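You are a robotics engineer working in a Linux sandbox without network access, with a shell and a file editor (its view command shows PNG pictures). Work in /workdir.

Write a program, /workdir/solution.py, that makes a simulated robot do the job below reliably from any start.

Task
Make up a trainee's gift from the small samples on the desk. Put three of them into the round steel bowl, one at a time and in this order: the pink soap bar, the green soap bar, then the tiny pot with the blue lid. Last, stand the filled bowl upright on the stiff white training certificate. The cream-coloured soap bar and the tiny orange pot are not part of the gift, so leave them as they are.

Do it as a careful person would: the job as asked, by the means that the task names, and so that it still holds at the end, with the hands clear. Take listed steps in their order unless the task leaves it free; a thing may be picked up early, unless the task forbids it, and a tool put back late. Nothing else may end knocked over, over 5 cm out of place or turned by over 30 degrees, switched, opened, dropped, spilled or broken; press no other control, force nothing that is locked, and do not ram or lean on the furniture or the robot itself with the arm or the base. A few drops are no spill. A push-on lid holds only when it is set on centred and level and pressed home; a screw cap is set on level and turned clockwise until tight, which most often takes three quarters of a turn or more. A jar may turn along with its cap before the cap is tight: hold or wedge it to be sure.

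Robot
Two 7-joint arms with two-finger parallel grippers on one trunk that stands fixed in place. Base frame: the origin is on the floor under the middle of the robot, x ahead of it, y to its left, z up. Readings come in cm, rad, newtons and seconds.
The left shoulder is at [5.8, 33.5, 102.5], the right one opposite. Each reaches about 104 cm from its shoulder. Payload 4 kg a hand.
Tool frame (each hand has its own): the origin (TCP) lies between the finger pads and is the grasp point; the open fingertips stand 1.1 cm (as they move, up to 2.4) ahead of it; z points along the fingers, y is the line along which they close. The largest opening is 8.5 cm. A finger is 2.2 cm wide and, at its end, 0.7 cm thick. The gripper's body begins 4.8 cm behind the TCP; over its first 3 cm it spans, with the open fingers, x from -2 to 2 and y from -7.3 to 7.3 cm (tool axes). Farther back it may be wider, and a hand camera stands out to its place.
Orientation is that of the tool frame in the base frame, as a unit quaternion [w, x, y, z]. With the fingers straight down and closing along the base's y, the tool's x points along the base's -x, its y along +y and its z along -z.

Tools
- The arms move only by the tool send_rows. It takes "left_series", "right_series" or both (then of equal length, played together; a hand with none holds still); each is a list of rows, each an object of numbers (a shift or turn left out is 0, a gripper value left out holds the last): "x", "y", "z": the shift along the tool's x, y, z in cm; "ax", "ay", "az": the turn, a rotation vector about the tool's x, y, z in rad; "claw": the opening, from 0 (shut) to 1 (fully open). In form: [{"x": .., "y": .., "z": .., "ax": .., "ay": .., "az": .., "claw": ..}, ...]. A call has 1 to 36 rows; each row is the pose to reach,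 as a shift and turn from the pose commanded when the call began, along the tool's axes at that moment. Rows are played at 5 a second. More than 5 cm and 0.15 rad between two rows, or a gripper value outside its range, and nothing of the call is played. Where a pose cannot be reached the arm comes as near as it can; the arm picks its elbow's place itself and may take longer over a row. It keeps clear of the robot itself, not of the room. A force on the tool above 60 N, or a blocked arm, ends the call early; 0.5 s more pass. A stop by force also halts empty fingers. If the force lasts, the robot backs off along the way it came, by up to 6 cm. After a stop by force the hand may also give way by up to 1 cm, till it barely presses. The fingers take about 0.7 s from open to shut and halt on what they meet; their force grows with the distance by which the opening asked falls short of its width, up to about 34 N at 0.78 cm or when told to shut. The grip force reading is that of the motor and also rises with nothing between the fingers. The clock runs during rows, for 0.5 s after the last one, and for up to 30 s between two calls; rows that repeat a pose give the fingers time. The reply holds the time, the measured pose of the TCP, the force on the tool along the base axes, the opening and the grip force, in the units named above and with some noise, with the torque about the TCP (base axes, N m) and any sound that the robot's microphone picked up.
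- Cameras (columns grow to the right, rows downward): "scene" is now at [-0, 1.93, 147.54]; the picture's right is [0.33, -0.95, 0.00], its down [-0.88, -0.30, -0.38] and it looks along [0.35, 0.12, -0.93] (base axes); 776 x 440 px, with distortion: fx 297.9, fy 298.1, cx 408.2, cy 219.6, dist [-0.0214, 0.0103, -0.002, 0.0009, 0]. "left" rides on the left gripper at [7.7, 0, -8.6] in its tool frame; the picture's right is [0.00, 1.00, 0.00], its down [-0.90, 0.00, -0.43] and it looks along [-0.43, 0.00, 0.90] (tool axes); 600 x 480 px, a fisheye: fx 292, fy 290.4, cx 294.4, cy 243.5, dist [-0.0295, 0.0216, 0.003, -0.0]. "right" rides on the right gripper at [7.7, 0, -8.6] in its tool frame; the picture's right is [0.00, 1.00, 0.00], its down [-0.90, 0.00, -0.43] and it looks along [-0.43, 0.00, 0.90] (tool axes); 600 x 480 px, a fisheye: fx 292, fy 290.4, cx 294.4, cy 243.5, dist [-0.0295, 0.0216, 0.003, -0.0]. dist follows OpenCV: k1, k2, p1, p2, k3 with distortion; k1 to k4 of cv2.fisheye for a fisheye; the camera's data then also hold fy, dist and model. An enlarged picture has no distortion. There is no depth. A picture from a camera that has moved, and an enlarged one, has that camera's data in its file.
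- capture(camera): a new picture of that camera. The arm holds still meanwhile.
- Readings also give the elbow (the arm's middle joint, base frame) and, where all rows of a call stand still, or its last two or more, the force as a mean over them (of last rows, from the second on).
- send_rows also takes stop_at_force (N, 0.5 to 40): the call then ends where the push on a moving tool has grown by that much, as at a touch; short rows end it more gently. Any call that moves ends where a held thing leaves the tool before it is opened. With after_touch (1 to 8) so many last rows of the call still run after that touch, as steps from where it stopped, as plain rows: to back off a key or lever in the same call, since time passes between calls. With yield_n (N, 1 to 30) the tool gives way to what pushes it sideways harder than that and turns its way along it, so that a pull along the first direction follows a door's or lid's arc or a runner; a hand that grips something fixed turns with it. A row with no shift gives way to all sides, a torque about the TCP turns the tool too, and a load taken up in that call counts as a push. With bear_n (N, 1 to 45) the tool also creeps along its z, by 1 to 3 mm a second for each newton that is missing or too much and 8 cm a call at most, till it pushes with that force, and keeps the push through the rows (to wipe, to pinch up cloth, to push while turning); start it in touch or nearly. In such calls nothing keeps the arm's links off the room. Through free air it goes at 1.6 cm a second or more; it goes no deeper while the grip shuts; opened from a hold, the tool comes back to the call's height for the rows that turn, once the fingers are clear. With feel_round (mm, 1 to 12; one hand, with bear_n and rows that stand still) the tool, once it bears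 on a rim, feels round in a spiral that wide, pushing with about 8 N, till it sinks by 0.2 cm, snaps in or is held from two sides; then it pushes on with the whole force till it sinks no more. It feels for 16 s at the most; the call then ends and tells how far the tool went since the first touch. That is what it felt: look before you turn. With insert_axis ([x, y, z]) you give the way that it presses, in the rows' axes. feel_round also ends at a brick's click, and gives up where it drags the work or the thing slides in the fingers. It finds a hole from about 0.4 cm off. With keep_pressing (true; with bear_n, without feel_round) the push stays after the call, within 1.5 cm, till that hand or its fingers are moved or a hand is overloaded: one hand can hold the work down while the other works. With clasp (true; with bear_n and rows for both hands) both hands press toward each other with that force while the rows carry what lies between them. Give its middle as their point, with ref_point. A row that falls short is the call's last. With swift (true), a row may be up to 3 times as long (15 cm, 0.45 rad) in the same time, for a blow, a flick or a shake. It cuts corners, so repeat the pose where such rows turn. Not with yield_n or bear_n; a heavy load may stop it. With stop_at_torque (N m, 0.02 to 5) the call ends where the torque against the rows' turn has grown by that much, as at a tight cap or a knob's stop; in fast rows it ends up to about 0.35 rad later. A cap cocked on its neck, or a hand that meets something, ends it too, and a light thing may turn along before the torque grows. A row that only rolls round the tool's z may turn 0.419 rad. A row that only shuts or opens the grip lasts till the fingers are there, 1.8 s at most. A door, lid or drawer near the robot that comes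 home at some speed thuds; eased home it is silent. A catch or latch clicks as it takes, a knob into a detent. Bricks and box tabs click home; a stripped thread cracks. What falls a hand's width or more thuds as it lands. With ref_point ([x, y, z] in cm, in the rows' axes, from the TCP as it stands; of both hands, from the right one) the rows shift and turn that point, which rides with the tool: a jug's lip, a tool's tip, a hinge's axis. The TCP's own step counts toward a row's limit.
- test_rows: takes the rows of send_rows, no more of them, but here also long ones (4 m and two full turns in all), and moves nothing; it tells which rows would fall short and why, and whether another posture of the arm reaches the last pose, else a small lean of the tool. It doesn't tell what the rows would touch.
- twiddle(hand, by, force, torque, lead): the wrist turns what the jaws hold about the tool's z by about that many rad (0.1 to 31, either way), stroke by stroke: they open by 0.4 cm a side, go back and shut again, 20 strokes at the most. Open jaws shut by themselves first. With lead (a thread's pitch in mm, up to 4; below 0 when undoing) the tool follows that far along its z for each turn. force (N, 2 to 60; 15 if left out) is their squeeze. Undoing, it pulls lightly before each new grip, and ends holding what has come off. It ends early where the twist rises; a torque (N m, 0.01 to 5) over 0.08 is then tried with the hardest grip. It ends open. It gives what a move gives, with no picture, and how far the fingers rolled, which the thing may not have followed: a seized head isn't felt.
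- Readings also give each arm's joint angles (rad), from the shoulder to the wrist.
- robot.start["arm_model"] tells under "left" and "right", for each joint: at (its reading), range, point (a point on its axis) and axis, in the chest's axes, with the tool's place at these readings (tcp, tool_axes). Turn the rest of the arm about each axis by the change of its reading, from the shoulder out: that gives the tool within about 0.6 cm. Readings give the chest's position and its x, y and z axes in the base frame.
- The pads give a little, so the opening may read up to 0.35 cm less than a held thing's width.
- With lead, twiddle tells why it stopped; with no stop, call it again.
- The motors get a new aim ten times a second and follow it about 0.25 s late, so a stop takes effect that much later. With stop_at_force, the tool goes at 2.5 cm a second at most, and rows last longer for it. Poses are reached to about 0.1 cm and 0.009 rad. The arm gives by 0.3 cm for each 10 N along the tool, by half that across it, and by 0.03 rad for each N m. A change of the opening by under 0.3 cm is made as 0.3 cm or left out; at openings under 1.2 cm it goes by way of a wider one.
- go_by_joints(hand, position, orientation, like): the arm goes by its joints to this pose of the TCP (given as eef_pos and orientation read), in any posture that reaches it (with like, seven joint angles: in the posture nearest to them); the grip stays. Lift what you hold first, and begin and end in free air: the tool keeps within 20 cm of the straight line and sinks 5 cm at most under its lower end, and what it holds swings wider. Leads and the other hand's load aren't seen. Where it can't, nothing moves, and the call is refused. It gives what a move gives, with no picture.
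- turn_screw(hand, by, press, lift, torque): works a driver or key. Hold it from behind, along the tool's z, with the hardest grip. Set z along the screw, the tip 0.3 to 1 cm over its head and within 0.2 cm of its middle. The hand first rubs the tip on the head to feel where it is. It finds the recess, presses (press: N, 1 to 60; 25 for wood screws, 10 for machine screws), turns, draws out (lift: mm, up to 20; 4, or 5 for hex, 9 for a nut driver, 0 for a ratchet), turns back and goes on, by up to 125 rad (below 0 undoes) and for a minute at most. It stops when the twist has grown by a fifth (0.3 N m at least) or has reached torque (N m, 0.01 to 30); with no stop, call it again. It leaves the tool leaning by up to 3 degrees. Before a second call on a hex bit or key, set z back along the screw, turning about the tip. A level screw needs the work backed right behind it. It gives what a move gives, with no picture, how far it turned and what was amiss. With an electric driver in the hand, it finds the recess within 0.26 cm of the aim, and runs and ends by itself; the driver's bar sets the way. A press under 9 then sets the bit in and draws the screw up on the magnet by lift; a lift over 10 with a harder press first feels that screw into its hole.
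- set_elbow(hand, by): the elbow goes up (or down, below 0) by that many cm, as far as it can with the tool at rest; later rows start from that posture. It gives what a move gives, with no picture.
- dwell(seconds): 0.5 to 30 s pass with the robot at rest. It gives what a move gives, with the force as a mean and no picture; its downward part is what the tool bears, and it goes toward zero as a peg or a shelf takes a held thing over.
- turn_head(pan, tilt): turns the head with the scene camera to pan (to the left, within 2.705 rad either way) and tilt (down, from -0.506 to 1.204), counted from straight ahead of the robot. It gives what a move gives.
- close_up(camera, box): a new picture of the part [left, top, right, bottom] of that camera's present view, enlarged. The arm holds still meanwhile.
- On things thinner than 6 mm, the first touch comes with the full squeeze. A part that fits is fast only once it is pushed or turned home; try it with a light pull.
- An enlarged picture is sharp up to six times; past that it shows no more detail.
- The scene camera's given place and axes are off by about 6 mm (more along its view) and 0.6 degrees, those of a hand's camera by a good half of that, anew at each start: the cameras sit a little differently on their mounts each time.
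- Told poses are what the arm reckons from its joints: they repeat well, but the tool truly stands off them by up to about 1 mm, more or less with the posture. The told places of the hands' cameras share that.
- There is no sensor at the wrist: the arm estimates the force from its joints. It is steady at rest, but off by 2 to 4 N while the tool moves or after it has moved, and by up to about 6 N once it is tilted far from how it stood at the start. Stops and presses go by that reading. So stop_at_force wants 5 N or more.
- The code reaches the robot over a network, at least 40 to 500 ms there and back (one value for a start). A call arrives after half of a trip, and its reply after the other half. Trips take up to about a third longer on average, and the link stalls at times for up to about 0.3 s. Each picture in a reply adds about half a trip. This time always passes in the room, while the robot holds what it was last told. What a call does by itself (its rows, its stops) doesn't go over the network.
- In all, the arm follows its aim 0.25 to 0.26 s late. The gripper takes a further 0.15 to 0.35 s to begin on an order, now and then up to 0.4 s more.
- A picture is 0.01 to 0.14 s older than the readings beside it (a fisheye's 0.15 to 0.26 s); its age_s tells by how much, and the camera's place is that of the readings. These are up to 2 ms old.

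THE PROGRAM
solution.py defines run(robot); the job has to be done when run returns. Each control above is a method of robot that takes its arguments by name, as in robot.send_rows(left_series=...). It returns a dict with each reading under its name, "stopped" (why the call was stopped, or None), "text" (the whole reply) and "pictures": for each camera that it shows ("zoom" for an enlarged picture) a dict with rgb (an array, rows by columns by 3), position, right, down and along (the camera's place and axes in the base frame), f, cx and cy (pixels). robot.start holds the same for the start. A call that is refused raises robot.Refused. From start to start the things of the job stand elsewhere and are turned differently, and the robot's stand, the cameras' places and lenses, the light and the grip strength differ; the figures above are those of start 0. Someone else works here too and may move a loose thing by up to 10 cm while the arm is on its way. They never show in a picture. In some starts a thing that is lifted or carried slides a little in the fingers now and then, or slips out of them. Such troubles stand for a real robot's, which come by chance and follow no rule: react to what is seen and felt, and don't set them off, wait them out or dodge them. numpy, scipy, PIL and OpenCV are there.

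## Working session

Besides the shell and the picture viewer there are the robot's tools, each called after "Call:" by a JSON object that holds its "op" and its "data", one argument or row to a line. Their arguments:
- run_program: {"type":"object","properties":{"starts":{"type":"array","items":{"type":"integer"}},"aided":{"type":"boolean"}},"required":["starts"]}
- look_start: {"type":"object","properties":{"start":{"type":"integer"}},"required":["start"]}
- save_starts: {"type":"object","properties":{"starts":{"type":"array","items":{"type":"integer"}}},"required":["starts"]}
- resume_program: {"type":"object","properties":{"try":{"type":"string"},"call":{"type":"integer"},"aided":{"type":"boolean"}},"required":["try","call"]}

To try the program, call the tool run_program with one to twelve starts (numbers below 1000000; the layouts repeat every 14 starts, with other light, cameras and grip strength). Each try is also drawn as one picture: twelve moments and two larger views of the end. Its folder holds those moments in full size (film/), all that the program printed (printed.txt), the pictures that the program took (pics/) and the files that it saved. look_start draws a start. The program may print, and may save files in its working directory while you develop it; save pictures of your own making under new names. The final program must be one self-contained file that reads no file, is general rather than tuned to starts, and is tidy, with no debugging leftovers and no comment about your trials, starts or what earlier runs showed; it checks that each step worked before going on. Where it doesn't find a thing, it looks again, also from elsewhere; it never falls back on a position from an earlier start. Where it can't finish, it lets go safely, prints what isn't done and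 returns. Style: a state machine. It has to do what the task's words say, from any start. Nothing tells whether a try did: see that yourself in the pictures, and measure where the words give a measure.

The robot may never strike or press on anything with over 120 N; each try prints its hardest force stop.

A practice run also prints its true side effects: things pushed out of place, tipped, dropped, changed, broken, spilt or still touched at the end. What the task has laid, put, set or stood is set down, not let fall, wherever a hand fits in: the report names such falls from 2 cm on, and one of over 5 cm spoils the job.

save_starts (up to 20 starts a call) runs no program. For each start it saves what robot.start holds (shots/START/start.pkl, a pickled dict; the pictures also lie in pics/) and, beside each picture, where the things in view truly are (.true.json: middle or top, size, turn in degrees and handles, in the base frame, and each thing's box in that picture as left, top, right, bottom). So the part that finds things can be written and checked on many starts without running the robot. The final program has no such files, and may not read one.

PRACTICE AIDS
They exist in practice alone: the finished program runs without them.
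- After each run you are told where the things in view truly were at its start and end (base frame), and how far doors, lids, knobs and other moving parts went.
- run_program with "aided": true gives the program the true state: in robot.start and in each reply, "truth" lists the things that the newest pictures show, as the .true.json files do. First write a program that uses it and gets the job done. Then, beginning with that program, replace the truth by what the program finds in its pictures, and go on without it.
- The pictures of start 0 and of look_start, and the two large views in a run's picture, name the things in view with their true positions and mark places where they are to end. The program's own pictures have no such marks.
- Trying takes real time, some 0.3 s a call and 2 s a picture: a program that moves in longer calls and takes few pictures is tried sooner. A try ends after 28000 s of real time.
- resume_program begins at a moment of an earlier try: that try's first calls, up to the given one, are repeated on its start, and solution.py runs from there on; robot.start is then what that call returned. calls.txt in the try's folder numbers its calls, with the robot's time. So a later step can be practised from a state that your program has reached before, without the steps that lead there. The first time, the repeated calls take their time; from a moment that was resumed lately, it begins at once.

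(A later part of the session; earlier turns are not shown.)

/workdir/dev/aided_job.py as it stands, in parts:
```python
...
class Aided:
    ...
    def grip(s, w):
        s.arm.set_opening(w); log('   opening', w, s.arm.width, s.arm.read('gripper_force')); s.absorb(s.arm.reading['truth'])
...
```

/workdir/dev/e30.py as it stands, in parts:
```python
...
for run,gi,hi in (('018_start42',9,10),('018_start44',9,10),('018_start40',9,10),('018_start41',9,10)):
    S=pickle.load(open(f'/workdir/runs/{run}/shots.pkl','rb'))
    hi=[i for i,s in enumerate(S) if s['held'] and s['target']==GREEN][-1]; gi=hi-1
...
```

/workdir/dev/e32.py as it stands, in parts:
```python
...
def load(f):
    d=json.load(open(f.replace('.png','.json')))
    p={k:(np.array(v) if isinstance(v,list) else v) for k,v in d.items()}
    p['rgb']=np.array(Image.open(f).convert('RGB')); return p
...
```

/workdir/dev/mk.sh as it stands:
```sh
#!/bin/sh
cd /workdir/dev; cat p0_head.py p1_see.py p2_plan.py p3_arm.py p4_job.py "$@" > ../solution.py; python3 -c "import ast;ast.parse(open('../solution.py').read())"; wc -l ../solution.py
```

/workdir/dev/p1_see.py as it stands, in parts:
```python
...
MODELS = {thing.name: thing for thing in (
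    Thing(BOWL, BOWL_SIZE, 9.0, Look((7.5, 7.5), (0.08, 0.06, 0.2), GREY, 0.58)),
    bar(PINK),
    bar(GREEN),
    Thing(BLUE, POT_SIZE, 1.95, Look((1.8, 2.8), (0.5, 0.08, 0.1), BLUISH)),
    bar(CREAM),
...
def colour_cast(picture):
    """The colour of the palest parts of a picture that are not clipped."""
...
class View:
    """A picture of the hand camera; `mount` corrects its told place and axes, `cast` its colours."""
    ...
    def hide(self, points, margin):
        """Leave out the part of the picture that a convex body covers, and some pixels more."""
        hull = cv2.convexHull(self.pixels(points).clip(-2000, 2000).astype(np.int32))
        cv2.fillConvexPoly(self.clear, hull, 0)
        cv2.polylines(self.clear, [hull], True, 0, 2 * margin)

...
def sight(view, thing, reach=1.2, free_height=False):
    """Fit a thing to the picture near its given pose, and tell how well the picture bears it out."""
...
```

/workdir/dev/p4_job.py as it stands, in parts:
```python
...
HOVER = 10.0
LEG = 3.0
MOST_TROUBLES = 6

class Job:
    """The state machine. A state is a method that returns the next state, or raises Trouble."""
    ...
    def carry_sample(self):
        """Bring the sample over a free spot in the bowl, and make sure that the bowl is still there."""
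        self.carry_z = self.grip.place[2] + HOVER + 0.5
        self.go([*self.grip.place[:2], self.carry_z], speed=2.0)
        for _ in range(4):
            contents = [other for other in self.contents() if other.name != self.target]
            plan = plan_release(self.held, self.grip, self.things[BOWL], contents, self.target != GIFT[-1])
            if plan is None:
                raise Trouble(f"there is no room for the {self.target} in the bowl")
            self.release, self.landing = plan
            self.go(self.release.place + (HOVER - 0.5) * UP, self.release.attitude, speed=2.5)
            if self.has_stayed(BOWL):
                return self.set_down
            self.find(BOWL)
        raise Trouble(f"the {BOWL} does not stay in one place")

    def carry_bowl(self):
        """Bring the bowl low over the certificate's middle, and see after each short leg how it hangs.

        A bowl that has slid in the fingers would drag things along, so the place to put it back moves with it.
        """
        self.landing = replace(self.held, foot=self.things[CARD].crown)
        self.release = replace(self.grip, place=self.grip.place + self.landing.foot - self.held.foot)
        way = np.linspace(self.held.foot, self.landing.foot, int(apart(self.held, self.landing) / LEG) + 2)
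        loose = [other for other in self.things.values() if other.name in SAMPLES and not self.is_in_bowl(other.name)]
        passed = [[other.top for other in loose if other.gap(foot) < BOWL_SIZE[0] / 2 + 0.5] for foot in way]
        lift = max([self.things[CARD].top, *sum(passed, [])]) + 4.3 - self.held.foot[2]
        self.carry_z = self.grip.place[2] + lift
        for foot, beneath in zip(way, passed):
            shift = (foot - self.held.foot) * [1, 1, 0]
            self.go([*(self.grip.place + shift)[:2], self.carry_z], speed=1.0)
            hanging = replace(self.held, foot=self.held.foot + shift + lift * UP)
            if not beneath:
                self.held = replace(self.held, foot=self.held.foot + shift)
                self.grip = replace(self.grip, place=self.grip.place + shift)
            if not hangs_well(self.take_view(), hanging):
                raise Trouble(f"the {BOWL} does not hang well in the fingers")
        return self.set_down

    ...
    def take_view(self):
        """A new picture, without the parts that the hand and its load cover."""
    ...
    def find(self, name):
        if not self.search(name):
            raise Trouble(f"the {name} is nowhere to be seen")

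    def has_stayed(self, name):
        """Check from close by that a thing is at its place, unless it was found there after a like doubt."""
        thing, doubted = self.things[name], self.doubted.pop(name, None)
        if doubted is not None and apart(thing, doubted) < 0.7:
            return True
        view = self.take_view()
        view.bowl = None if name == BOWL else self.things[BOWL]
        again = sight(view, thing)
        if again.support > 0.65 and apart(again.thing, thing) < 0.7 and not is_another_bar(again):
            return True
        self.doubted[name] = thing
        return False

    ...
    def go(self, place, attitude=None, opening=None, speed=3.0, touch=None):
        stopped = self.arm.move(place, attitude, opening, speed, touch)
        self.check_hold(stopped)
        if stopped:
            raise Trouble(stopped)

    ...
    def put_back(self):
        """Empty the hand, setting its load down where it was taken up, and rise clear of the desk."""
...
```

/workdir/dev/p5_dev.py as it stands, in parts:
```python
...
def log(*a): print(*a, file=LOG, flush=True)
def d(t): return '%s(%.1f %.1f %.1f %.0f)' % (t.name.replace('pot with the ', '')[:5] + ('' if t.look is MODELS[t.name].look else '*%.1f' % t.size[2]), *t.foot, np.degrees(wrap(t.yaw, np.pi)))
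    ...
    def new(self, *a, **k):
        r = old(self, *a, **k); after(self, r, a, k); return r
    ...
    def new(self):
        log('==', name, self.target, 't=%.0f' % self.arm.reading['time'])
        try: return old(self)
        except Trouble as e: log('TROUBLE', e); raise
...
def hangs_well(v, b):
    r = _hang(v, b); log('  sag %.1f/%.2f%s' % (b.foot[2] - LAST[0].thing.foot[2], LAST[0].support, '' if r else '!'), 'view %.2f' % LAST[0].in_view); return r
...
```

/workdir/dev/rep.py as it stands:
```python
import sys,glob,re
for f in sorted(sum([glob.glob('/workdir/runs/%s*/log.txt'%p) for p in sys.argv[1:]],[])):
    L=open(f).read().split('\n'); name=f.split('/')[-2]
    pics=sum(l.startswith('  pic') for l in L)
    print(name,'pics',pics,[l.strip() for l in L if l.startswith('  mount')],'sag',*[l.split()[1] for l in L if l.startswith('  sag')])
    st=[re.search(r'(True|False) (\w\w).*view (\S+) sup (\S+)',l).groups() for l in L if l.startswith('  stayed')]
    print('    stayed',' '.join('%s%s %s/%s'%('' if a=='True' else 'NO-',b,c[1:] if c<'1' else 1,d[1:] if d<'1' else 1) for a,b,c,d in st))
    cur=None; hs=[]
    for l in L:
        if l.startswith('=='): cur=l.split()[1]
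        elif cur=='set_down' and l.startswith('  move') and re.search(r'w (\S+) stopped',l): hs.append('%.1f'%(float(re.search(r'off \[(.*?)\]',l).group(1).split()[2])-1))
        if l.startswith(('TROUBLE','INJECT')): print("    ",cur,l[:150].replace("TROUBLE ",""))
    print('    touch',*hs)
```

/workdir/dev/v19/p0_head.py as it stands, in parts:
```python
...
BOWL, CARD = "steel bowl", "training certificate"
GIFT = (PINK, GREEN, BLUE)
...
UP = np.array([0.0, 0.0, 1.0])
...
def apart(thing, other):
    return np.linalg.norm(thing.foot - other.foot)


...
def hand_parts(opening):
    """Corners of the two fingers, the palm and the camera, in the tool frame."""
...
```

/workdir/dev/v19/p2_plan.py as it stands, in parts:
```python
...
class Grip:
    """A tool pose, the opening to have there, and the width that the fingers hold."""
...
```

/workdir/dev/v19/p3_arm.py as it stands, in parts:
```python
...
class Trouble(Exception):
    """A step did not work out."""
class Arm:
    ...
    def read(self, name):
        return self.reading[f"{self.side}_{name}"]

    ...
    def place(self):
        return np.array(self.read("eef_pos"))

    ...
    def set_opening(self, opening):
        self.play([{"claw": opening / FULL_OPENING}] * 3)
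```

```bash
cd /workdir/dev; python3 rep.py 022; head -24 ../runs/022_start470005/log.txt | cut -c1-170
cat > p9_depth.py <<'E'


def run(robot):
    job = Job(robot)
    job.mount = np.array([-0.04, 0.29, 0, -0.25 / 57.3, 0, 0.07 / 57.3])
    job.things[BOWL] = replace(MODELS[BOWL], foot=np.array([60.2, 30.3, 75.]))
    job.target = BOWL
    for depth in DEPTHS:
        job.find(BOWL)
        bowl = job.things[BOWL]
        job.grip = grip = Grip(bowl.foot + [0, 8.7, 7.5 - depth], np.zeros(3), 3.6, 0.45)
        job.go(grip.place + 10 * UP, grip.attitude, 3.6)
        job.go(grip.place, grip.attitude, speed=0.6, touch=8)
        job.has_stayed(BOWL)
        job.arm.set_opening(0); job.held = bowl; job.carry_z = grip.place[2] + 4.8
        try:
            job.go(grip.place + 4.8 * UP, speed=1.0)
            log('DEPTH', depth)
            hangs_well(job.take_view(), replace(bowl, foot=bowl.foot + 4.8 * UP))
        except Trouble as e: log('TROUBLE', depth, e)
        job.put_back()
    pickle.dump(SHOTS, open('shots.pkl', 'wb'))
DEPTHS = (3.0, 2.0, 1.0, 0.4, 0.0, -0.4, -0.8, -1.2)
E
./mk.sh p5_dev.py p9_depth.py
```

```text
022_start470005 pics 19 [] sag 0.4/0.44! 1.0/0.94 1.0/0.94 0.8/0.94 0.9/0.94 1.0/0.94 0.7/0.94 0.7/0.92 0.7/0.92 0.7/0.92 0.8/0.94 0.7/0.92 0.7/0.92
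    stayed st .48/1
     carry_bowl the steel bowl does not hang well in the fingers
    touch 0.1
== carry_bowl steel bowl t=149
  move [60.3 38.9 86.3] [ 0. -0. -0.] off [ 0.  0. -0.] w 0.63 
  pic 0
  sag 0.4/0.44! view 0.47
TROUBLE the steel bowl does not hang well in the fingers
== recover steel bowl t=150
  move [60.3 38.9 86.3] [ 0. -0. -0.] off [ 0.  0. -0.] w 0.63 
  move [60.3 39.  86.3] [ 0. -0. -0.] off [-0.  0.  0.] w 0.63 
  move [60.4 38.9 83.8] [-0.01 -0.01 -0.  ] off [0.1 0.  3.3] w 0.52 stopped in row 9 (left hand): the force on the tool changed by as much
  move [60.4 38.9 83.8] [-0.01 -0.01 -0.  ] off [0.1 0.  3.3] w 0.52 stopped in row 2 (left hand): the force on the tool changed by as much
  opening 3.6 3.59
  move [60.3 38.9 91.8] [-0.01 -0.    0.  ] off [-0. -0.  0.] w 3.59 
== review steel bowl t=161
  move [55.2 30.6 99.8] [-0.06 -0.01  0.  ] off [-0.   0.  -0.1] w 8.51 
  pic 1
  seen steel(60.6 30.2 75.0 0) pink (63.8 32.1 75.8 -60) green(57.1 29.1 75.8 60) blue (61.4 24.6 75.8 0) cream(62.0 48.9 75.0 -90) train(34.9 11.9 75.0 51)
  move [ 31.6  14.4 102.7] [-0.64  0.01 -0.  ] off [-0.   0.  -0.2] w 8.51 
  pic 2
  seen steel(60.6 30.0 75.0 0) pink (63.7 32.0 75.8 -62) train(34.7 11.8 75.0 51)
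== approach steel bowl t=167
  move [58.5 38.4 91.5] [ 0.26  0.   -0.  ] off [ 0.1 -0.1  0. ] w 3.55 
  pic 3
  seen steel(60.6 30.3 75.0 0) pink (63.8 32.0 75.8 -60) green(57.2 29.0 75.8 61) blue (61.4 24.5 75.8 0) cream(62.0 48.9 75.0 -90) orang(76.0 31.0 75.0 0)
  move [60.6 38.9 91.4] [ 0.   -0.    0.01] off [ 0. -0. -0.] w 3.55 
1184 ../solution.py
```

Call:
{"op": "resume_program", "data": {
  "try": "021_start470005",
  "call": 59
}}

```text
start 470005: the program ran to its end; ended at 312 s after 99 calls; force stops 0; side effects: none; picture: runs/023_start470005/film.png
truly, at the start (base frame, cm): unstamped soap bar middle [63.1, 7.1, 76.2], turned -81.0 degrees; steel wash bowl middle [60.0, 30.0, 78.8], turned 90.0 degrees; unstamped soap bar middle [73.0, 9.0, 76.2], turned 90.0 degrees; sample pot middle [73.0, 19.0, 76.4], turned 90.0 degrees; certificate holder middle [34.7, 11.9, 75.3], turned -129.0 degrees; toner box lid middle [34.2, -24.7, 87.2], turned to 4.6 degrees (shut 0.0, open 130.0); green folder middle [41.2, 54.5, 75.5], its own corners [[48.9, 41.2, 75.3], [49.8, 67.2, 75.5], [33.4, 67.8, 75.5], [32.5, 41.8, 75.4]], 100% lying open; unstamped soap bar middle [62.0, 49.0, 76.2], turned 90.0 degrees; red board folder middle [41.6, 59.5, 75.2], turned 87.0 degrees; toner box middle [33.8, -24.8, 80.6], turned 92.0 degrees; new toner cartridge middle [33.8, -24.8, 79.4], turned 92.0 degrees
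truly, at the end (base frame, cm): unstamped soap bar middle [65.5, 31.4, 77.1], turned -46.0 degrees; steel wash bowl middle [61.7, 31.2, 78.8], turned 103.0 degrees; unstamped soap bar middle [59.8, 27.6, 77.1], turned 55.0 degrees; sample pot middle [64.4, 25.4, 77.3], turned 52.0 degrees; certificate holder middle [34.7, 11.9, 75.3], turned -129.0 degrees; unstamped soap bar middle [62.0, 49.0, 76.2], turned 90.0 degrees; large white wrapping sheet middle [67.2, 30.5, 75.0], its own corners [[81.6, -8.0, 75.0], [88.6, 65.6, 75.0], [52.8, 69.1, 75.1], [45.7, -4.6, 75.0]], 100% lying open; sample pot middle [76.0, 31.0, 76.4], turned 90.0 degrees; green folder middle [41.2, 54.5, 75.5], its own corners [[48.9, 41.2, 75.3], [49.8, 67.2, 75.5], [33.4, 67.8, 75.5], [32.5, 41.8, 75.4]], 100% lying open; toner box lid middle [34.2, -24.7, 87.2], turned to 4.6 degrees (shut 0.0, open 130.0); red board folder middle [41.6, 59.5, 75.2], turned 87.0 degrees; toner box middle [33.8, -24.8, 80.6], turned 92.0 degrees; product photo middle [66.0, 79.8, 75.0], its own corners [[57.5, 74.1, 75.0], [74.5, 74.1, 75.0], [74.5, 85.6, 75.1], [57.5, 85.6, 75.0]], 100% lying open
truly, parts that move: toner box lid turns from 0 (shut) to 130 (open) degrees: 4.6 at the start, 4.6 to 4.6 on the way, 4.6 at the end
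```

```bash
cd /workdir/runs/023_start470005; grep -E "DEPTH|sag|stayed|TROUBLE|stopped|opening 0" log.txt | cut -c1-130; python3 - <<'E'
from PIL import Image
import pickle
S=[s for s in pickle.load(open('shots.pkl','rb')) if s['held']]
W=Image.new('RGB',(4*400,2*320))
for i,s in enumerate(S): W.paste(Image.fromarray(s['pic']['rgb']).resize((400,320)),(i%4*400,i//4*320))
W.save('/workdir/tmp_a.png')
E
```

```text
  stayed True steel bowl view 0.34 sup 0.85 [ 0.   -0.05  0.  ]
  opening 0 0.55
DEPTH 3.0
  sag 1.1/0.72 view 0.42
  move [60.1 39.  79.6] [-0.   -0.02 -0.  ] off [0.  0.  1.1] w 0.55 stopped in row 15 (left hand): the force on the tool changed 
  stayed True steel bowl view 0.41 sup 0.95 [-0.1   0.07  0.  ]
  opening 0 0.55
DEPTH 2.0
  sag 1.1/0.93 view 0.46
  move [60.2 39.  81.2] [ 0.   -0.02 -0.01] off [-0.  -0.   1.7] w 0.52 stopped in row 13 (left hand): the force on the tool chang
  stayed True steel bowl view 0.47 sup 1.00 [-0.07  0.07  0.  ]
  opening 0 0.44
DEPTH 1.0
  sag 0.9/0.92 view 0.51
  move [60.6 38.9 81.6] [-0.   -0.02 -0.  ] off [ 0.  -0.   1.1] w 0.44 stopped in row 15 (left hand): the force on the tool chang
  stayed True steel bowl view 0.54 sup 1.00 [-0.03  0.03  0.  ]
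  opening 0 0.33
DEPTH 0.4
  sag 0.9/0.95 view 0.59
  move [61.3 39.  82.1] [-0.   -0.02 -0.01] off [ 0.1 -0.1  1. ] w 0.3 stopped in row 15 (left hand): the force on the tool change
  stayed True steel bowl view 0.58 sup 1.00 [-0.1   0.02  0.  ]
  opening 0 0.33
DEPTH 0.0
  sag 1.1/0.93 view 0.72
  move [61.9 39.1 82.5] [-0.   -0.02 -0.  ] off [ 0. -0.  1.] w 0.3 stopped in row 15 (left hand): the force on the tool changed b
  stayed True steel bowl view 0.73 sup 1.00 [-0.08  0.11  0.  ]
  opening 0 0.33
DEPTH -0.4
  sag 1.2/0.96 view 0.71
  move [61.9 39.  83. ] [-0.   -0.02 -0.  ] off [-0.  -0.1  1.1] w 0.3 stopped in row 15 (left hand): the force on the tool change
  stayed True steel bowl view 0.75 sup 1.00 [-0.05  0.06  0.  ]
  opening 0 0.33
  move [61.8 39.1 88.2] [-0.01  0.   -0.01] off [0.  0.  0.1] w 0.0 stopped in row 6 (left hand): the held thing left the tool; th
TROUBLE -0.8 the steel bowl has slipped out of the fingers
  stayed True steel bowl view 0.76 sup 1.00 [0.   0.03 0.  ]
  opening 0 0.3
DEPTH -1.2
  sag 0.6/0.36! view 0.72
  move [61.6 39.8 83.9] [ 0.   -0.01 -0.  ] off [-0.1  0.   1.2] w 0.3 stopped in row 14 (left hand): the force on the tool change
```

View /workdir/tmp_a.png

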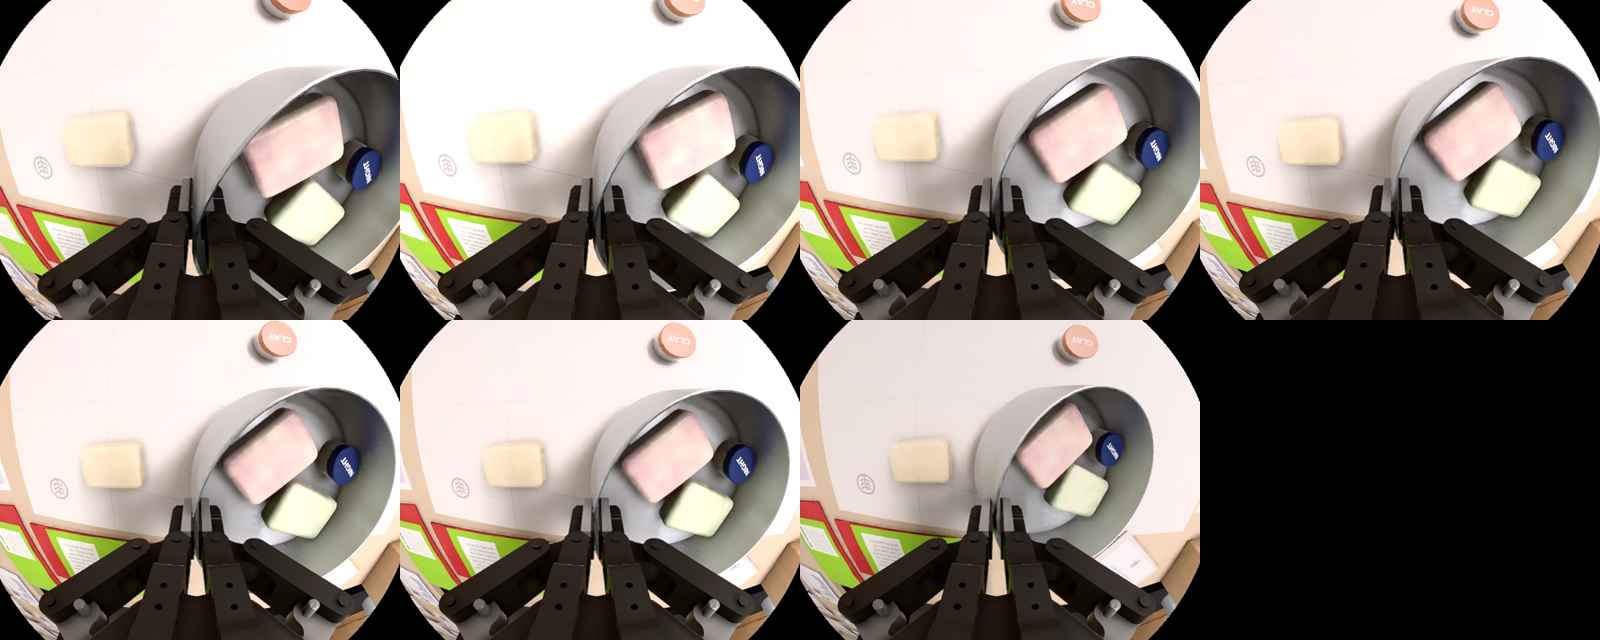

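```bash
cd /workdir/dev; sed -i 's/^MOST_TROUBLES = 6/MOST_TROUBLES = 8/' p4_job.py; cat > p9_legs.py <<'E'


_well, CHECKS = hangs_well, [0]
def hangs_well(v, b):
    CHECKS[0] += 1
    return _well(v, b) and CHECKS[0] not in (6, 9, 11, 13)
def run(robot):
    job = Job(robot)
    job.mount = np.array([-0.04, 0.29, 0, -0.25 / 57.3, 0, 0.07 / 57.3])
    job.things[BOWL] = replace(MODELS[BOWL], foot=np.array([60.2, 30.3, 75.]))
    job.placed, job.target = set(GIFT), BOWL
    job.resume = job.prepare = job.review
    try: job.run()
    finally:
        log('END', *[d(t) for t in job.things.values()]); pickle.dump(SHOTS, open('shots.pkl', 'wb'))
E
./mk.sh p5_dev.py p9_legs.py
```

```text
1176 ../solution.py
```

Call:
{"op": "resume_program", "data": {
  "try": "021_start470005",
  "call": 59
}}

```text
start 470005: the program ran to its end; ended at 393 s after 144 calls; force stops 0; side effects: none; picture: runs/024_start470005/film.png
truly, at the start (base frame, cm): unstamped soap bar middle [63.1, 7.1, 76.2], turned -81.0 degrees; steel wash bowl middle [60.0, 30.0, 78.8], turned 90.0 degrees; unstamped soap bar middle [73.0, 9.0, 76.2], turned 90.0 degrees; sample pot middle [73.0, 19.0, 76.4], turned 90.0 degrees; certificate holder middle [34.7, 11.9, 75.3], turned -129.0 degrees; toner box lid middle [34.2, -24.7, 87.2], turned to 4.6 degrees (shut 0.0, open 130.0); green folder middle [41.2, 54.5, 75.5], its own corners [[48.9, 41.2, 75.3], [49.8, 67.2, 75.5], [33.4, 67.8, 75.5], [32.5, 41.8, 75.4]], 100% lying open; unstamped soap bar middle [62.0, 49.0, 76.2], turned 90.0 degrees; red board folder middle [41.6, 59.5, 75.2], turned 87.0 degrees; toner box middle [33.8, -24.8, 80.6], turned 92.0 degrees; new toner cartridge middle [33.8, -24.8,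 79.4], turned 92.0 degrees
truly, at the end (base frame, cm): unstamped soap bar middle [37.2, 12.6, 77.6], turned -71.0 degrees; steel wash bowl middle [33.8, 11.3, 79.3], turned 82.0 degrees; unstamped soap bar middle [30.1, 10.5, 77.6], turned 47.0 degrees; sample pot middle [34.8, 5.6, 77.8], turned 33.0 degrees; certificate holder middle [34.5, 11.4, 75.2], turned -129.0 degrees; toner box lid middle [34.2, -24.7, 87.2], turned to 4.6 degrees (shut 0.0, open 130.0); large white wrapping sheet middle [67.2, 30.5, 75.0], its own corners [[81.7, -8.0, 75.0], [88.5, 65.6, 75.0], [52.7, 69.0, 75.1], [45.9, -4.7, 75.0]], 100% lying open; toner box middle [33.8, -24.8, 80.6], turned 92.0 degrees; sample pot middle [76.0, 31.0, 76.4], turned 90.0 degrees; new toner cartridge middle [33.8, -24.8, 79.4], turned 92.0 degrees
truly, parts that move: toner box lid turns from 0 (shut) to 130 (open) degrees: 4.6 at the start, 4.6 to 4.6 on the way, 4.6 at the end
carry_bowl: the steel bowl does not hang well in the fingers
grasp: the steel bowl is not between the fingers
carry_bowl: the steel bowl does not hang well in the fingers
grasp: the steel bowl is not between the fingers
carry_bowl: the steel bowl does not hang well in the fingers
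carry_bowl: the steel bowl does not hang well in the fingers
grasp: the steel bowl is not between the fingers
The gift is made up and stands on the certificate.
```

```bash
cd /workdir/runs/024_start470005; grep -E "^==|seen|stayed|TROUBLE|stopped|sag" log.txt | sed -E 's/ (pink|green|blue|cream|orang) ?\([^)]*\)//g; s/stopped in row.*//' | cut -c1-130 | awk '!/sag/ || /!/' | sed -n 1,200p
```

```text
== review steel bowl t=140
  seen steel(60.1 30.3 75.0 0)
  seen steel(60.1 30.2 75.0 0) train(34.8 11.8 75.0 51)
== approach steel bowl t=146
  seen steel(60.2 30.4 75.0 0)
== grasp steel bowl t=153
  stayed True steel bowl view 0.47 sup 1.00 [-0.11 -0.07  0.  ]
== carry_bowl steel bowl t=160
TROUBLE the steel bowl does not hang well in the fingers
== recover steel bowl t=170
  move [48.7 30.6 82.2] [ 0.01 -0.02  0.  ] off [ 0.  -0.1  1.7] w 0.55 
== review steel bowl t=182
  seen steel(49.0 22.0 75.0 0) train(34.8 11.7 75.0 51)
  seen steel(49.1 22.1 75.0 0) train(34.9 11.8 75.0 51)
== approach steel bowl t=187
  seen steel(49.0 21.8 75.0 0)
== grasp steel bowl t=194
  stayed False steel bowl view 0.38 sup 0.69 [ 0.31 -1.26  0.  ]
TROUBLE the steel bowl is not between the fingers
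== recover steel bowl t=198
== review steel bowl t=204
  seen steel(49.0 22.0 75.0 0) train(34.8 11.7 75.0 51)
  seen steel(49.0 22.0 75.0 0) train(34.7 11.6 75.0 51)
== approach steel bowl t=209
  seen steel(49.0 21.9 75.0 0)
== grasp steel bowl t=216
  stayed True steel bowl view 0.70 sup 0.52 [ 10.04 -18.67   0.  ]
== carry_bowl steel bowl t=223
TROUBLE the steel bowl does not hang well in the fingers
== recover steel bowl t=228
  move [38.2 24.6 81.9] [ 0.78 -0.02 -0.  ] off [ 0.1 -0.   1.4] w 0.3 
== review steel bowl t=241
  seen steel(44.6 18.8 75.0 0) train(34.8 11.8 75.0 52)
  seen steel(44.6 19.0 75.0 0) train(34.9 11.8 75.0 51)
== approach steel bowl t=245
  seen steel(44.6 18.6 75.0 0) train(35.0 12.1 75.0 52)
== grasp steel bowl t=253
  stayed False steel bowl view 0.44 sup 0.79 [-0.18 -0.92  0.  ]
TROUBLE the steel bowl is not between the fingers
== recover steel bowl t=258
== review steel bowl t=264
  seen steel(44.6 18.8 75.0 0) train(34.9 11.8 75.0 51)
  seen steel(44.6 19.0 75.0 0) train(34.9 11.8 75.0 51)
== approach steel bowl t=268
  seen steel(44.6 18.7 75.0 0) train(35.1 11.8 75.0 52)
== grasp steel bowl t=274
  stayed True steel bowl view 0.72 sup 0.42 [13.44 14.16  0.  ]
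== carry_bowl steel bowl t=280
TROUBLE the steel bowl does not hang well in the fingers
== recover steel bowl t=284
  move [44.4 25.4 81.6] [-0.26 -0.02 -0.  ] off [-0.  -0.   1.1] w 0.48 
== review steel bowl t=296
  seen steel(41.9 17.0 75.0 0) train(34.5 11.7 75.0 52)
  seen steel(41.8 17.2 75.0 0) train(34.5 11.7 75.0 52)
== approach steel bowl t=301
  seen steel(41.7 16.9 75.0 0)
== grasp steel bowl t=306
  stayed True steel bowl view 0.48 sup 0.70 [-0.02  0.06  0.  ]
== carry_bowl steel bowl t=313
TROUBLE the steel bowl does not hang well in the fingers
== recover steel bowl t=317
  move [41.6 23.6 81.8] [-0.26 -0.02 -0.  ] off [0.1 0.  1.3] w 0.3 
== review steel bowl t=329
  seen steel(38.7 15.4 75.0 0) train(34.4 11.7 75.0 52)
  seen steel(38.5 15.5 75.0 0) train(34.4 11.7 75.0 52)
== approach steel bowl t=334
  seen steel(38.4 15.3 75.0 0) train(34.5 11.6 75.0 51)
== grasp steel bowl t=339
  stayed False steel bowl view 0.43 sup 0.80 [-0.07 -1.01  0.  ]
TROUBLE the steel bowl is not between the fingers
== recover steel bowl t=344
== review steel bowl t=349
  seen steel(38.7 15.4 75.0 0) train(34.6 11.6 75.0 51)
  seen steel(38.5 15.5 75.0 0) train(34.5 11.6 75.0 52)
== approach steel bowl t=354
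  seen steel(38.7 15.4 75.0 0) train(34.5 11.7 75.0 52)
== grasp steel bowl t=362
  stayed True steel bowl view 0.51 sup 1.00 [-4.2  -3.68  0.  ]
== carry_bowl steel bowl t=369
== set_down steel bowl t=374
  move [30.2 19.2 81.6] [-2.62  0.03 -0.01] off [ 0.  -0.1  0.5] w 0.37 
== review steel bowl t=382
  seen steel(33.7 11.2 75.5 0) train(34.5 11.3 75.0 51)
  seen steel(33.7 11.3 75.5 0) train(34.5 11.3 75.0 52)
== finish steel bowl t=389
```

```bash
cd /workdir/dev; ./mk.sh >/dev/null; cat > e34.py <<'E'
from e32 import *
import re
def shots(run):
    L=open(f'/workdir/runs/{run}/log.txt').read().split('\n'); S=pickle.load(open(f'/workdir/runs/{run}/shots.pkl','rb'))
    st=None
    for l in L:
        if l.startswith('=='): st=l
        if l.startswith('  pic') and st and st.startswith('== grasp steel'): yield int(l.split()[1]),S
for run in ['024_start470005']+[f.split('/')[-2] for f in sorted(glob.glob('/workdir/runs/01[58]*/shots.pkl'))]:
  for i,S in shots(run):
    h=S[i]; v=View(h['pic'],h['mount'],colour_cast(h['pic']))
    for part,m in zip(hand_parts(h['width']),(6,6,1)): v.hide(h['place']+part@h['axes'].T,m)
    t=replace(MODELS[BOWL],foot=h['things'][BOWL]['foot']); out=[]
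    for dz,free in ((0,False),(0.3,False),(0,True)):
        u=replace(t,foot=t.foot+dz*UP); g=sight(v,u,free_height=free); out.append('%s %.2f'%(g.thing.foot-u.foot,g.support))
    print(run,i,t.foot,' | '.join(out))
E
python3 e34.py
```

```text
024_start470005 3 [60.15 30.4  75.  ] [-0.11 -0.07  0.  ] 1.00 | [-0.12 -0.05  0.  ] 0.69 | [-0.1  -0.27 -0.13] 1.00
024_start470005 13 [48.96 21.84 75.  ] [ 0.31 -1.26  0.  ] 0.69 | [0.05 0.23 0.  ] 0.70 | [0.05 0.25 0.46] 1.00
024_start470005 23 [44.62 18.62 75.  ] [-0.18 -0.92  0.  ] 0.79 | [-0.11  0.02  0.  ] 1.00 | [-0.05  0.04  0.37] 1.00
024_start470005 32 [41.72 16.92 75.  ] [-0.02  0.06  0.  ] 0.70 | [-0.02  0.13  0.  ] 0.93 | [0.04 0.16 0.51] 1.00
024_start470005 38 [38.41 15.32 75.  ] [-0.07 -1.01  0.  ] 0.80 | [0.1  0.11 0.  ] 0.93 | [0.09 0.27 0.54] 1.00
015_start22 21 [60.2  29.98 75.  ] [-0.12 -0.11  0.  ] 1.00 | [0.81 1.17 0.  ] 0.76 | [-0.05 -0.13 -0.08] 1.00
015_start23 18 [59.77 24.81 75.  ] [ 0.06 -0.03  0.  ] 1.00 | [0.11 0.06 0.  ] 0.67 | [ 0.01 -0.   -0.07] 0.98
015_start23 22 [59.82 24.52 75.  ] [ 0.02 -0.07  0.  ] 1.00 | [0.09 0.06 0.  ] 0.70 | [-0.02 -0.04 -0.09] 1.00
015_start24 18 [54.95 24.86 75.  ] [-0.06  0.    0.  ] 1.00 | [0.02 0.05 0.  ] 0.70 | [-0.08 -0.02 -0.1 ] 0.98
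015_start24 23 [55.75 24.47 75.  ] [-0.11  0.09  0.  ] 1.00 | [-0.02  0.06  0.  ] 0.71 | [-0.18 -0.13 -0.09] 0.98
015_start24 28 [38.63 19.55 75.5 ] [-0.14 -0.16  0.  ] 1.00 | [ 0.   -0.02  0.  ] 1.00 | [-0.05 -0.06  0.11] 1.00
015_start25 18 [60.07 30.25 75.  ] [-0.02 -0.24  0.  ] 1.00 | [-0.02 -0.02  0.  ] 0.90 | [-0.1  -0.03  0.13] 1.00
015_start26 19 [51.56 16.16 75.  ] [-0.12 -0.01  0.  ] 1.00 | [0. 0. 0.] 0.68 | [-0.04 -0.15 -0.09] 1.00
015_start27 18 [56.31 23.45 75.  ] [-0.02 -0.09  0.  ] 1.00 | [-0.06  0.06  0.  ] 0.72 | [-0.02 -0.1  -0.13] 1.00
018_start40 18 [51.46 15.84 75.  ] [-0.07 -0.1   0.  ] 1.00 | [-0.03  0.04  0.  ] 0.74 | [-0.14 -0.07 -0.08] 1.00
018_start41 18 [56.36 23.41 75.  ] [0.02 0.07 0.  ] 1.00 | [ 0.13 -0.06  0.  ] 0.76 | [-0.02 -0.08 -0.17] 1.00
018_start42 18 [55.26 24.96 75.  ] [-0.02  0.04  0.  ] 1.00 | [0.06 0.09 0.  ] 0.71 | [-0.04 -0.04 -0.09] 1.00
018_start43 18 [59.92 24.76 75.  ] [-0.07  0.13  0.  ] 1.00 | [0.02 0.28 0.  ] 0.96 | [-0.04  0.14  0.15] 0.98
018_start44 18 [52.53 28.43 75.  ] [-0.12 -0.1   0.  ] 1.00 | [-0.14  0.03  0.  ] 0.71 | [-0.16 -0.11 -0.05] 1.00
018_start45 23 [60.03 30.27 75.  ] [-0.13  0.09  0.  ] 1.00 | [-0.05  0.06  0.  ] 0.71 | [-0.16 -0.06 -0.12] 1.00
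018_start46 18 [50.75 25.17 75.  ] [-0.02 -0.07  0.  ] 1.00 | [-0.09  0.92  0.  ] 0.79 | [ 0.03 -0.15 -0.07] 1.00
018_start47 18 [60.17 30.03 75.  ] [-0.06 -0.08  0.  ] 0.88 | [1.37 1.18 0.  ] 0.77 | [-0.04 -0.19 -0.23] 1.00
```

```bash
cd /workdir/dev; python3 - <<'E'
s=open('p4_job.py').read()
s=s.replace("        again = sight(view, thing)\n","        again = sight(view, thing, free_height=name == BOWL)\n")
old=s[s.index('        for foot, beneath in zip'):s.index('        return self.set_down\n\n    def set_down')]
new='''        for foot, beneath in zip(way, passed):
            place = self.grip.place + foot - self.held.foot
            self.go([*place[:2], self.carry_z], speed=1.0)
            if not beneath:
                self.held, self.grip = replace(self.held, foot=foot), replace(self.grip, place=place)
            if not hangs_well(self.take_view(), replace(self.held, foot=foot + (self.carry_z - place[2]) * UP)):
                raise Trouble(f"the {BOWL} does not hang well in the fingers")
'''
s=s.replace(old,new)
s=s.replace('''        lift = max([self.things[CARD].top, *sum(passed, [])]) + 4.3 - self.held.foot[2]
        self.carry_z = self.grip.place[2] + lift
''','''        self.carry_z = self.release.place[2] + 4.3 + max(sum(passed, [self.landing.foot[2]])) - self.landing.foot[2]
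''')
open('p4_job.py','w').write(s)
E
sed -n '/def carry_bowl/,/def set_down/p' p4_job.py; ./mk.sh; cat > e35.py <<'E'
from e32 import *
from multiprocessing import Pool
def one(f):
    L=open(f.replace('shots.pkl','log.txt')).read().split('\n'); S=pickle.load(open(f,'rb')); out=[]
    for a,b in zip(L,L[1:]):
        if a.startswith('  pic') and b.startswith('  stayed True steel'):
            h=S[int(a.split()[1])]; v=View(h['pic'],h['mount'],colour_cast(h['pic'])); v.clear=h['clear']
            t=replace(MODELS[BOWL],foot=h['things'][BOWL]['foot']); row=[h['held']]
            for free in (False,True):
                for r in (0,1.0,1.5,2.5,5):
                    ok=[]
                    for ang in (np.arange(6)*np.pi/3+0.3 if r else [0]):
                        u=replace(t,foot=t.foot+r*np.array([np.cos(ang),np.sin(ang),0])); g=sight(v,u,free_height=free)
                        ok.append(g.support>0.65 and apart(g.thing,u)<0.7)
                    row.append(np.mean(ok))
            out.append(row)
    return out
with Pool(2) as P: R=np.array(sum(P.map(one,sorted(glob.glob('/workdir/runs/01[358]*/shots.pkl'))),[]),float)
for held in (0,1): print('held',held,(R[:,0]==held).sum(),'accepted at shift 0,1,1.5,2.5,5: fixed',R[R[:,0]==held,1:6].mean(0),'free',R[R[:,0]==held,6:].mean(0))
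E
OMP_NUM_THREADS=1 OPENBLAS_NUM_THREADS=1 python3 e35.py
```

```text
    def carry_bowl(self):
        """Bring the bowl low over the certificate's middle, and see after each short leg how it hangs.

        A bowl that has slid in the fingers would drag things along, so the place to put it back moves with it.
        """
        self.landing = replace(self.held, foot=self.things[CARD].crown)
        self.release = replace(self.grip, place=self.grip.place + self.landing.foot - self.held.foot)
        way = np.linspace(self.held.foot, self.landing.foot, int(apart(self.held, self.landing) / LEG) + 2)
        loose = [other for other in self.things.values() if other.name in SAMPLES and not self.is_in_bowl(other.name)]
        passed = [[other.top for other in loose if other.gap(foot) < BOWL_SIZE[0] / 2 + 0.5] for foot in way]
        self.carry_z = self.release.place[2] + 4.3 + max(sum(passed, [self.landing.foot[2]])) - self.landing.foot[2]
        for foot, beneath in zip(way, passed):
            place = self.grip.place + foot - self.held.foot
            self.go([*place[:2], self.carry_z], speed=1.0)
            if not beneath:
                self.held, self.grip = replace(self.held, foot=foot), replace(self.grip, place=place)
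            if not hangs_well(self.take_view(), replace(self.held, foot=foot + (self.carry_z - place[2]) * UP)):
                raise Trouble(f"the {BOWL} does not hang well in the fingers")
        return self.set_down

    def set_down(self):
1114 ../solution.py
held 0 22 accepted at shift 0,1,1.5,2.5,5: fixed [1.   0.   0.   0.02 0.  ] free [1. 0. 0. 0. 0.]
held 1 54 accepted at shift 0,1,1.5,2.5,5: fixed [1.   0.01 0.   0.01 0.01] free [1. 0. 0. 0. 0.]
```

```bash
cd /workdir/dev; python3 - <<'E'
s=open('p4_job.py').read()
s=s.replace('''        self.carry_z = self.release.place[2] + 4.3 + max(sum(passed, [self.landing.foot[2]])) - self.landing.foot[2]
''','''        highest = max(sum(passed, [self.things[CARD].top]))
        self.carry_z = self.grip.place[2] - self.held.foot[2] + highest + BOWL_HEADROOM
''').replace('LEG = 3.0\n','BOWL_HEADROOM = 4.3\nLEG = 3.0\n')
open('p4_job.py','w').write(s)
E
cat > p9_legs.py <<'E'


_well, _rim, N = hangs_well, plan_rim_grip, dict(grip=0, check=0)
def hangs_well(v, b):
    N['check'] += 1; r = _well(v, b)
    if N['grip'] in (1, 3, 5): return r or N['check'] == 1
    return r and (N['grip'], N['check']) not in ((2, 4), (4, 3))
_carry, _grasp = Job.carry_bowl, Job.grasp
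def grasp(self):
    N['grip'] += 1; N['check'] = 0
    if N['grip'] in (1, 3, 5):
        true = self.grip; self.grip = replace(true, place=true.place + 2.2 * UP)
        nxt = _grasp(self); self.grip = true; return nxt
    return _grasp(self)
Job.grasp = grasp
def run(robot):
    job = Job(robot)
    job.mount = np.array([-0.04, 0.29, 0, -0.25 / 57.3, 0, 0.07 / 57.3])
    job.things[BOWL] = replace(MODELS[BOWL], foot=np.array([60.2, 30.3, 75.]))
    job.placed, job.target = set(GIFT), BOWL
    job.resume = job.prepare = job.review
    try: job.run()
    finally:
        log('END', *[d(t) for t in job.things.values()]); pickle.dump(SHOTS, open('shots.pkl', 'wb'))
E
./mk.sh p5_dev.py p9_legs.py
```

```text
1184 ../solution.py
```

Call:
{"op": "resume_program", "data": {
  "try": "021_start470005",
  "call": 59
}}

```text
start 470005: the program ran to its end; ended at 347 s after 135 calls; force stops 0; side effects: none; picture: runs/025_start470005/film.png
truly, at the start (base frame, cm): unstamped soap bar middle [63.1, 7.1, 76.2], turned -81.0 degrees; steel wash bowl middle [60.0, 30.0, 78.8], turned 90.0 degrees; unstamped soap bar middle [73.0, 9.0, 76.2], turned 90.0 degrees; sample pot middle [73.0, 19.0, 76.4], turned 90.0 degrees; certificate holder middle [34.7, 11.9, 75.3], turned -129.0 degrees; toner box lid middle [34.2, -24.7, 87.2], turned to 4.6 degrees (shut 0.0, open 130.0); green folder middle [41.2, 54.5, 75.5], its own corners [[48.9, 41.2, 75.3], [49.8, 67.2, 75.5], [33.4, 67.8, 75.5], [32.5, 41.8, 75.4]], 100% lying open; unstamped soap bar middle [62.0, 49.0, 76.2], turned 90.0 degrees; red board folder middle [41.6, 59.5, 75.2], turned 87.0 degrees; toner box middle [33.8, -24.8, 80.6], turned 92.0 degrees; new toner cartridge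 middle [33.8, -24.8, 79.4], turned 92.0 degrees
truly, at the end (base frame, cm): unstamped soap bar middle [38.2, 13.1, 77.6], turned -61.0 degrees; steel wash bowl middle [35.0, 11.4, 79.3], turned 93.0 degrees; unstamped soap bar middle [31.7, 9.7, 77.6], turned 58.0 degrees; sample pot middle [36.8, 5.5, 77.8], turned 42.0 degrees; certificate holder middle [34.9, 11.6, 75.3], turned -129.0 degrees; toner box lid middle [34.2, -24.7, 87.2], turned to 4.6 degrees (shut 0.0, open 130.0); large white wrapping sheet middle [67.2, 30.4, 75.0], its own corners [[81.7, -8.1, 75.0], [88.5, 65.6, 75.0], [52.6, 68.9, 75.1], [45.9, -4.8, 75.0]], 100% lying open; toner box middle [33.8, -24.8, 80.6], turned 92.0 degrees; sample pot middle [76.0, 30.9, 76.4], turned 90.0 degrees; new toner cartridge middle [33.8, -24.8, 79.4], turned 92.0 degrees
truly, parts that move: toner box lid turns from 0 (shut) to 130 (open) degrees: 4.6 at the start, 4.6 to 4.6 on the way, 4.6 at the end
carry_bowl: the steel bowl does not hang well in the fingers
carry_bowl: the steel bowl does not hang well in the fingers
carry_bowl: the steel bowl does not hang well in the fingers
carry_bowl: the steel bowl does not hang well in the fingers
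carry_bowl: the steel bowl does not hang well in the fingers
The gift is made up and stands on the certificate.
```

```bash
cd /workdir/runs/025_start470005; grep -E "^== (grasp|set)|stayed|TROUBLE|stopped|sag" log.txt | sed -E 's/stopped in row.*//' | cut -c1-110
```

```text
== grasp steel bowl t=152
  stayed True steel bowl view 0.76 sup 1.00 [-0.05 -0.24 -0.15]
  sag 0.5/0.42! view 0.47
  sag -0.1/0.59! view 0.41
TROUBLE the steel bowl does not hang well in the fingers
  move [57.8 37.3 83.8] [ 0.   -0.01 -0.01] off [ 0.  -0.   3.2] w 0.55 
  move [57.8 37.3 83.8] [ 0.   -0.01 -0.  ] off [ 0.  -0.   3.2] w 0.55 
== grasp steel bowl t=185
  stayed True steel bowl view 0.50 sup 1.00 [-0.04 -0.15 -0.18]
  sag 1.1/0.92 view 0.54
  sag 1.0/0.94 view 0.53
  sag 1.0/0.92 view 0.54
  sag 1.1/0.92 view 0.54
TROUBLE the steel bowl does not hang well in the fingers
  move [51.  32.3 82.6] [ 0.   -0.02  0.  ] off [ 0.  -0.   1.9] w 0.52 
== grasp steel bowl t=221
  stayed True steel bowl view 0.75 sup 1.00 [-0.    0.05  0.15]
  sag 0.8/0.50! view 0.54
  sag 1.0/0.49! view 0.66
TROUBLE the steel bowl does not hang well in the fingers
  move [46.7 30.3 84.1] [ 0.26 -0.01 -0.  ] off [ 0.  -0.   3.3] w 0.33 
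  move [46.7 30.3 84. ] [ 0.26 -0.01 -0.  ] off [ 0.  -0.   3.3] w 0.33 
== grasp steel bowl t=252
  stayed True steel bowl view 0.44 sup 0.95 [0.02 0.25 0.36]
  sag 1.0/0.94 view 0.52
  sag 0.7/0.94 view 0.53
  sag 1.2/0.95 view 0.57
TROUBLE the steel bowl does not hang well in the fingers
  move [43.8 27.2 82.6] [ 0.   -0.02 -0.  ] off [0.  0.  1.8] w 0.48 
== grasp steel bowl t=286
  stayed True steel bowl view 0.75 sup 1.00 [-0.01 -0.06  0.11]
  sag 1.7/0.62! view 0.62
  sag 0.9/0.37! view 0.59
TROUBLE the steel bowl does not hang well in the fingers
  move [39.6 25.1 84.1] [ 0.26 -0.01 -0.  ] off [ 0.  -0.   3.3] w 0.3 
  move [39.7 25.1 84.1] [ 0.26 -0.01 -0.  ] off [ 0.  -0.   3.3] w 0.3 
== grasp steel bowl t=318
  stayed True steel bowl view 0.46 sup 1.00 [-0.03 -0.07  0.12]
  sag 0.8/0.94 view 0.51
  sag 0.6/0.94 view 0.51
  sag 0.7/0.94 view 0.51
  sag 0.7/0.94 view 0.51
== set_down steel bowl t=331
  move [34.8 20.1 81.9] [-0.   -0.02 -0.  ] off [-0.  -0.1  0.9] w 0.52 
```

```bash
cd /workdir/dev; ./mk.sh; cd ..; awk 'length>120{print FNR": "length}' solution.py; grep -n -iE "open\(|pickle|truth|measure_sag|debug" solution.py
```

```text
1116 ../solution.py
```

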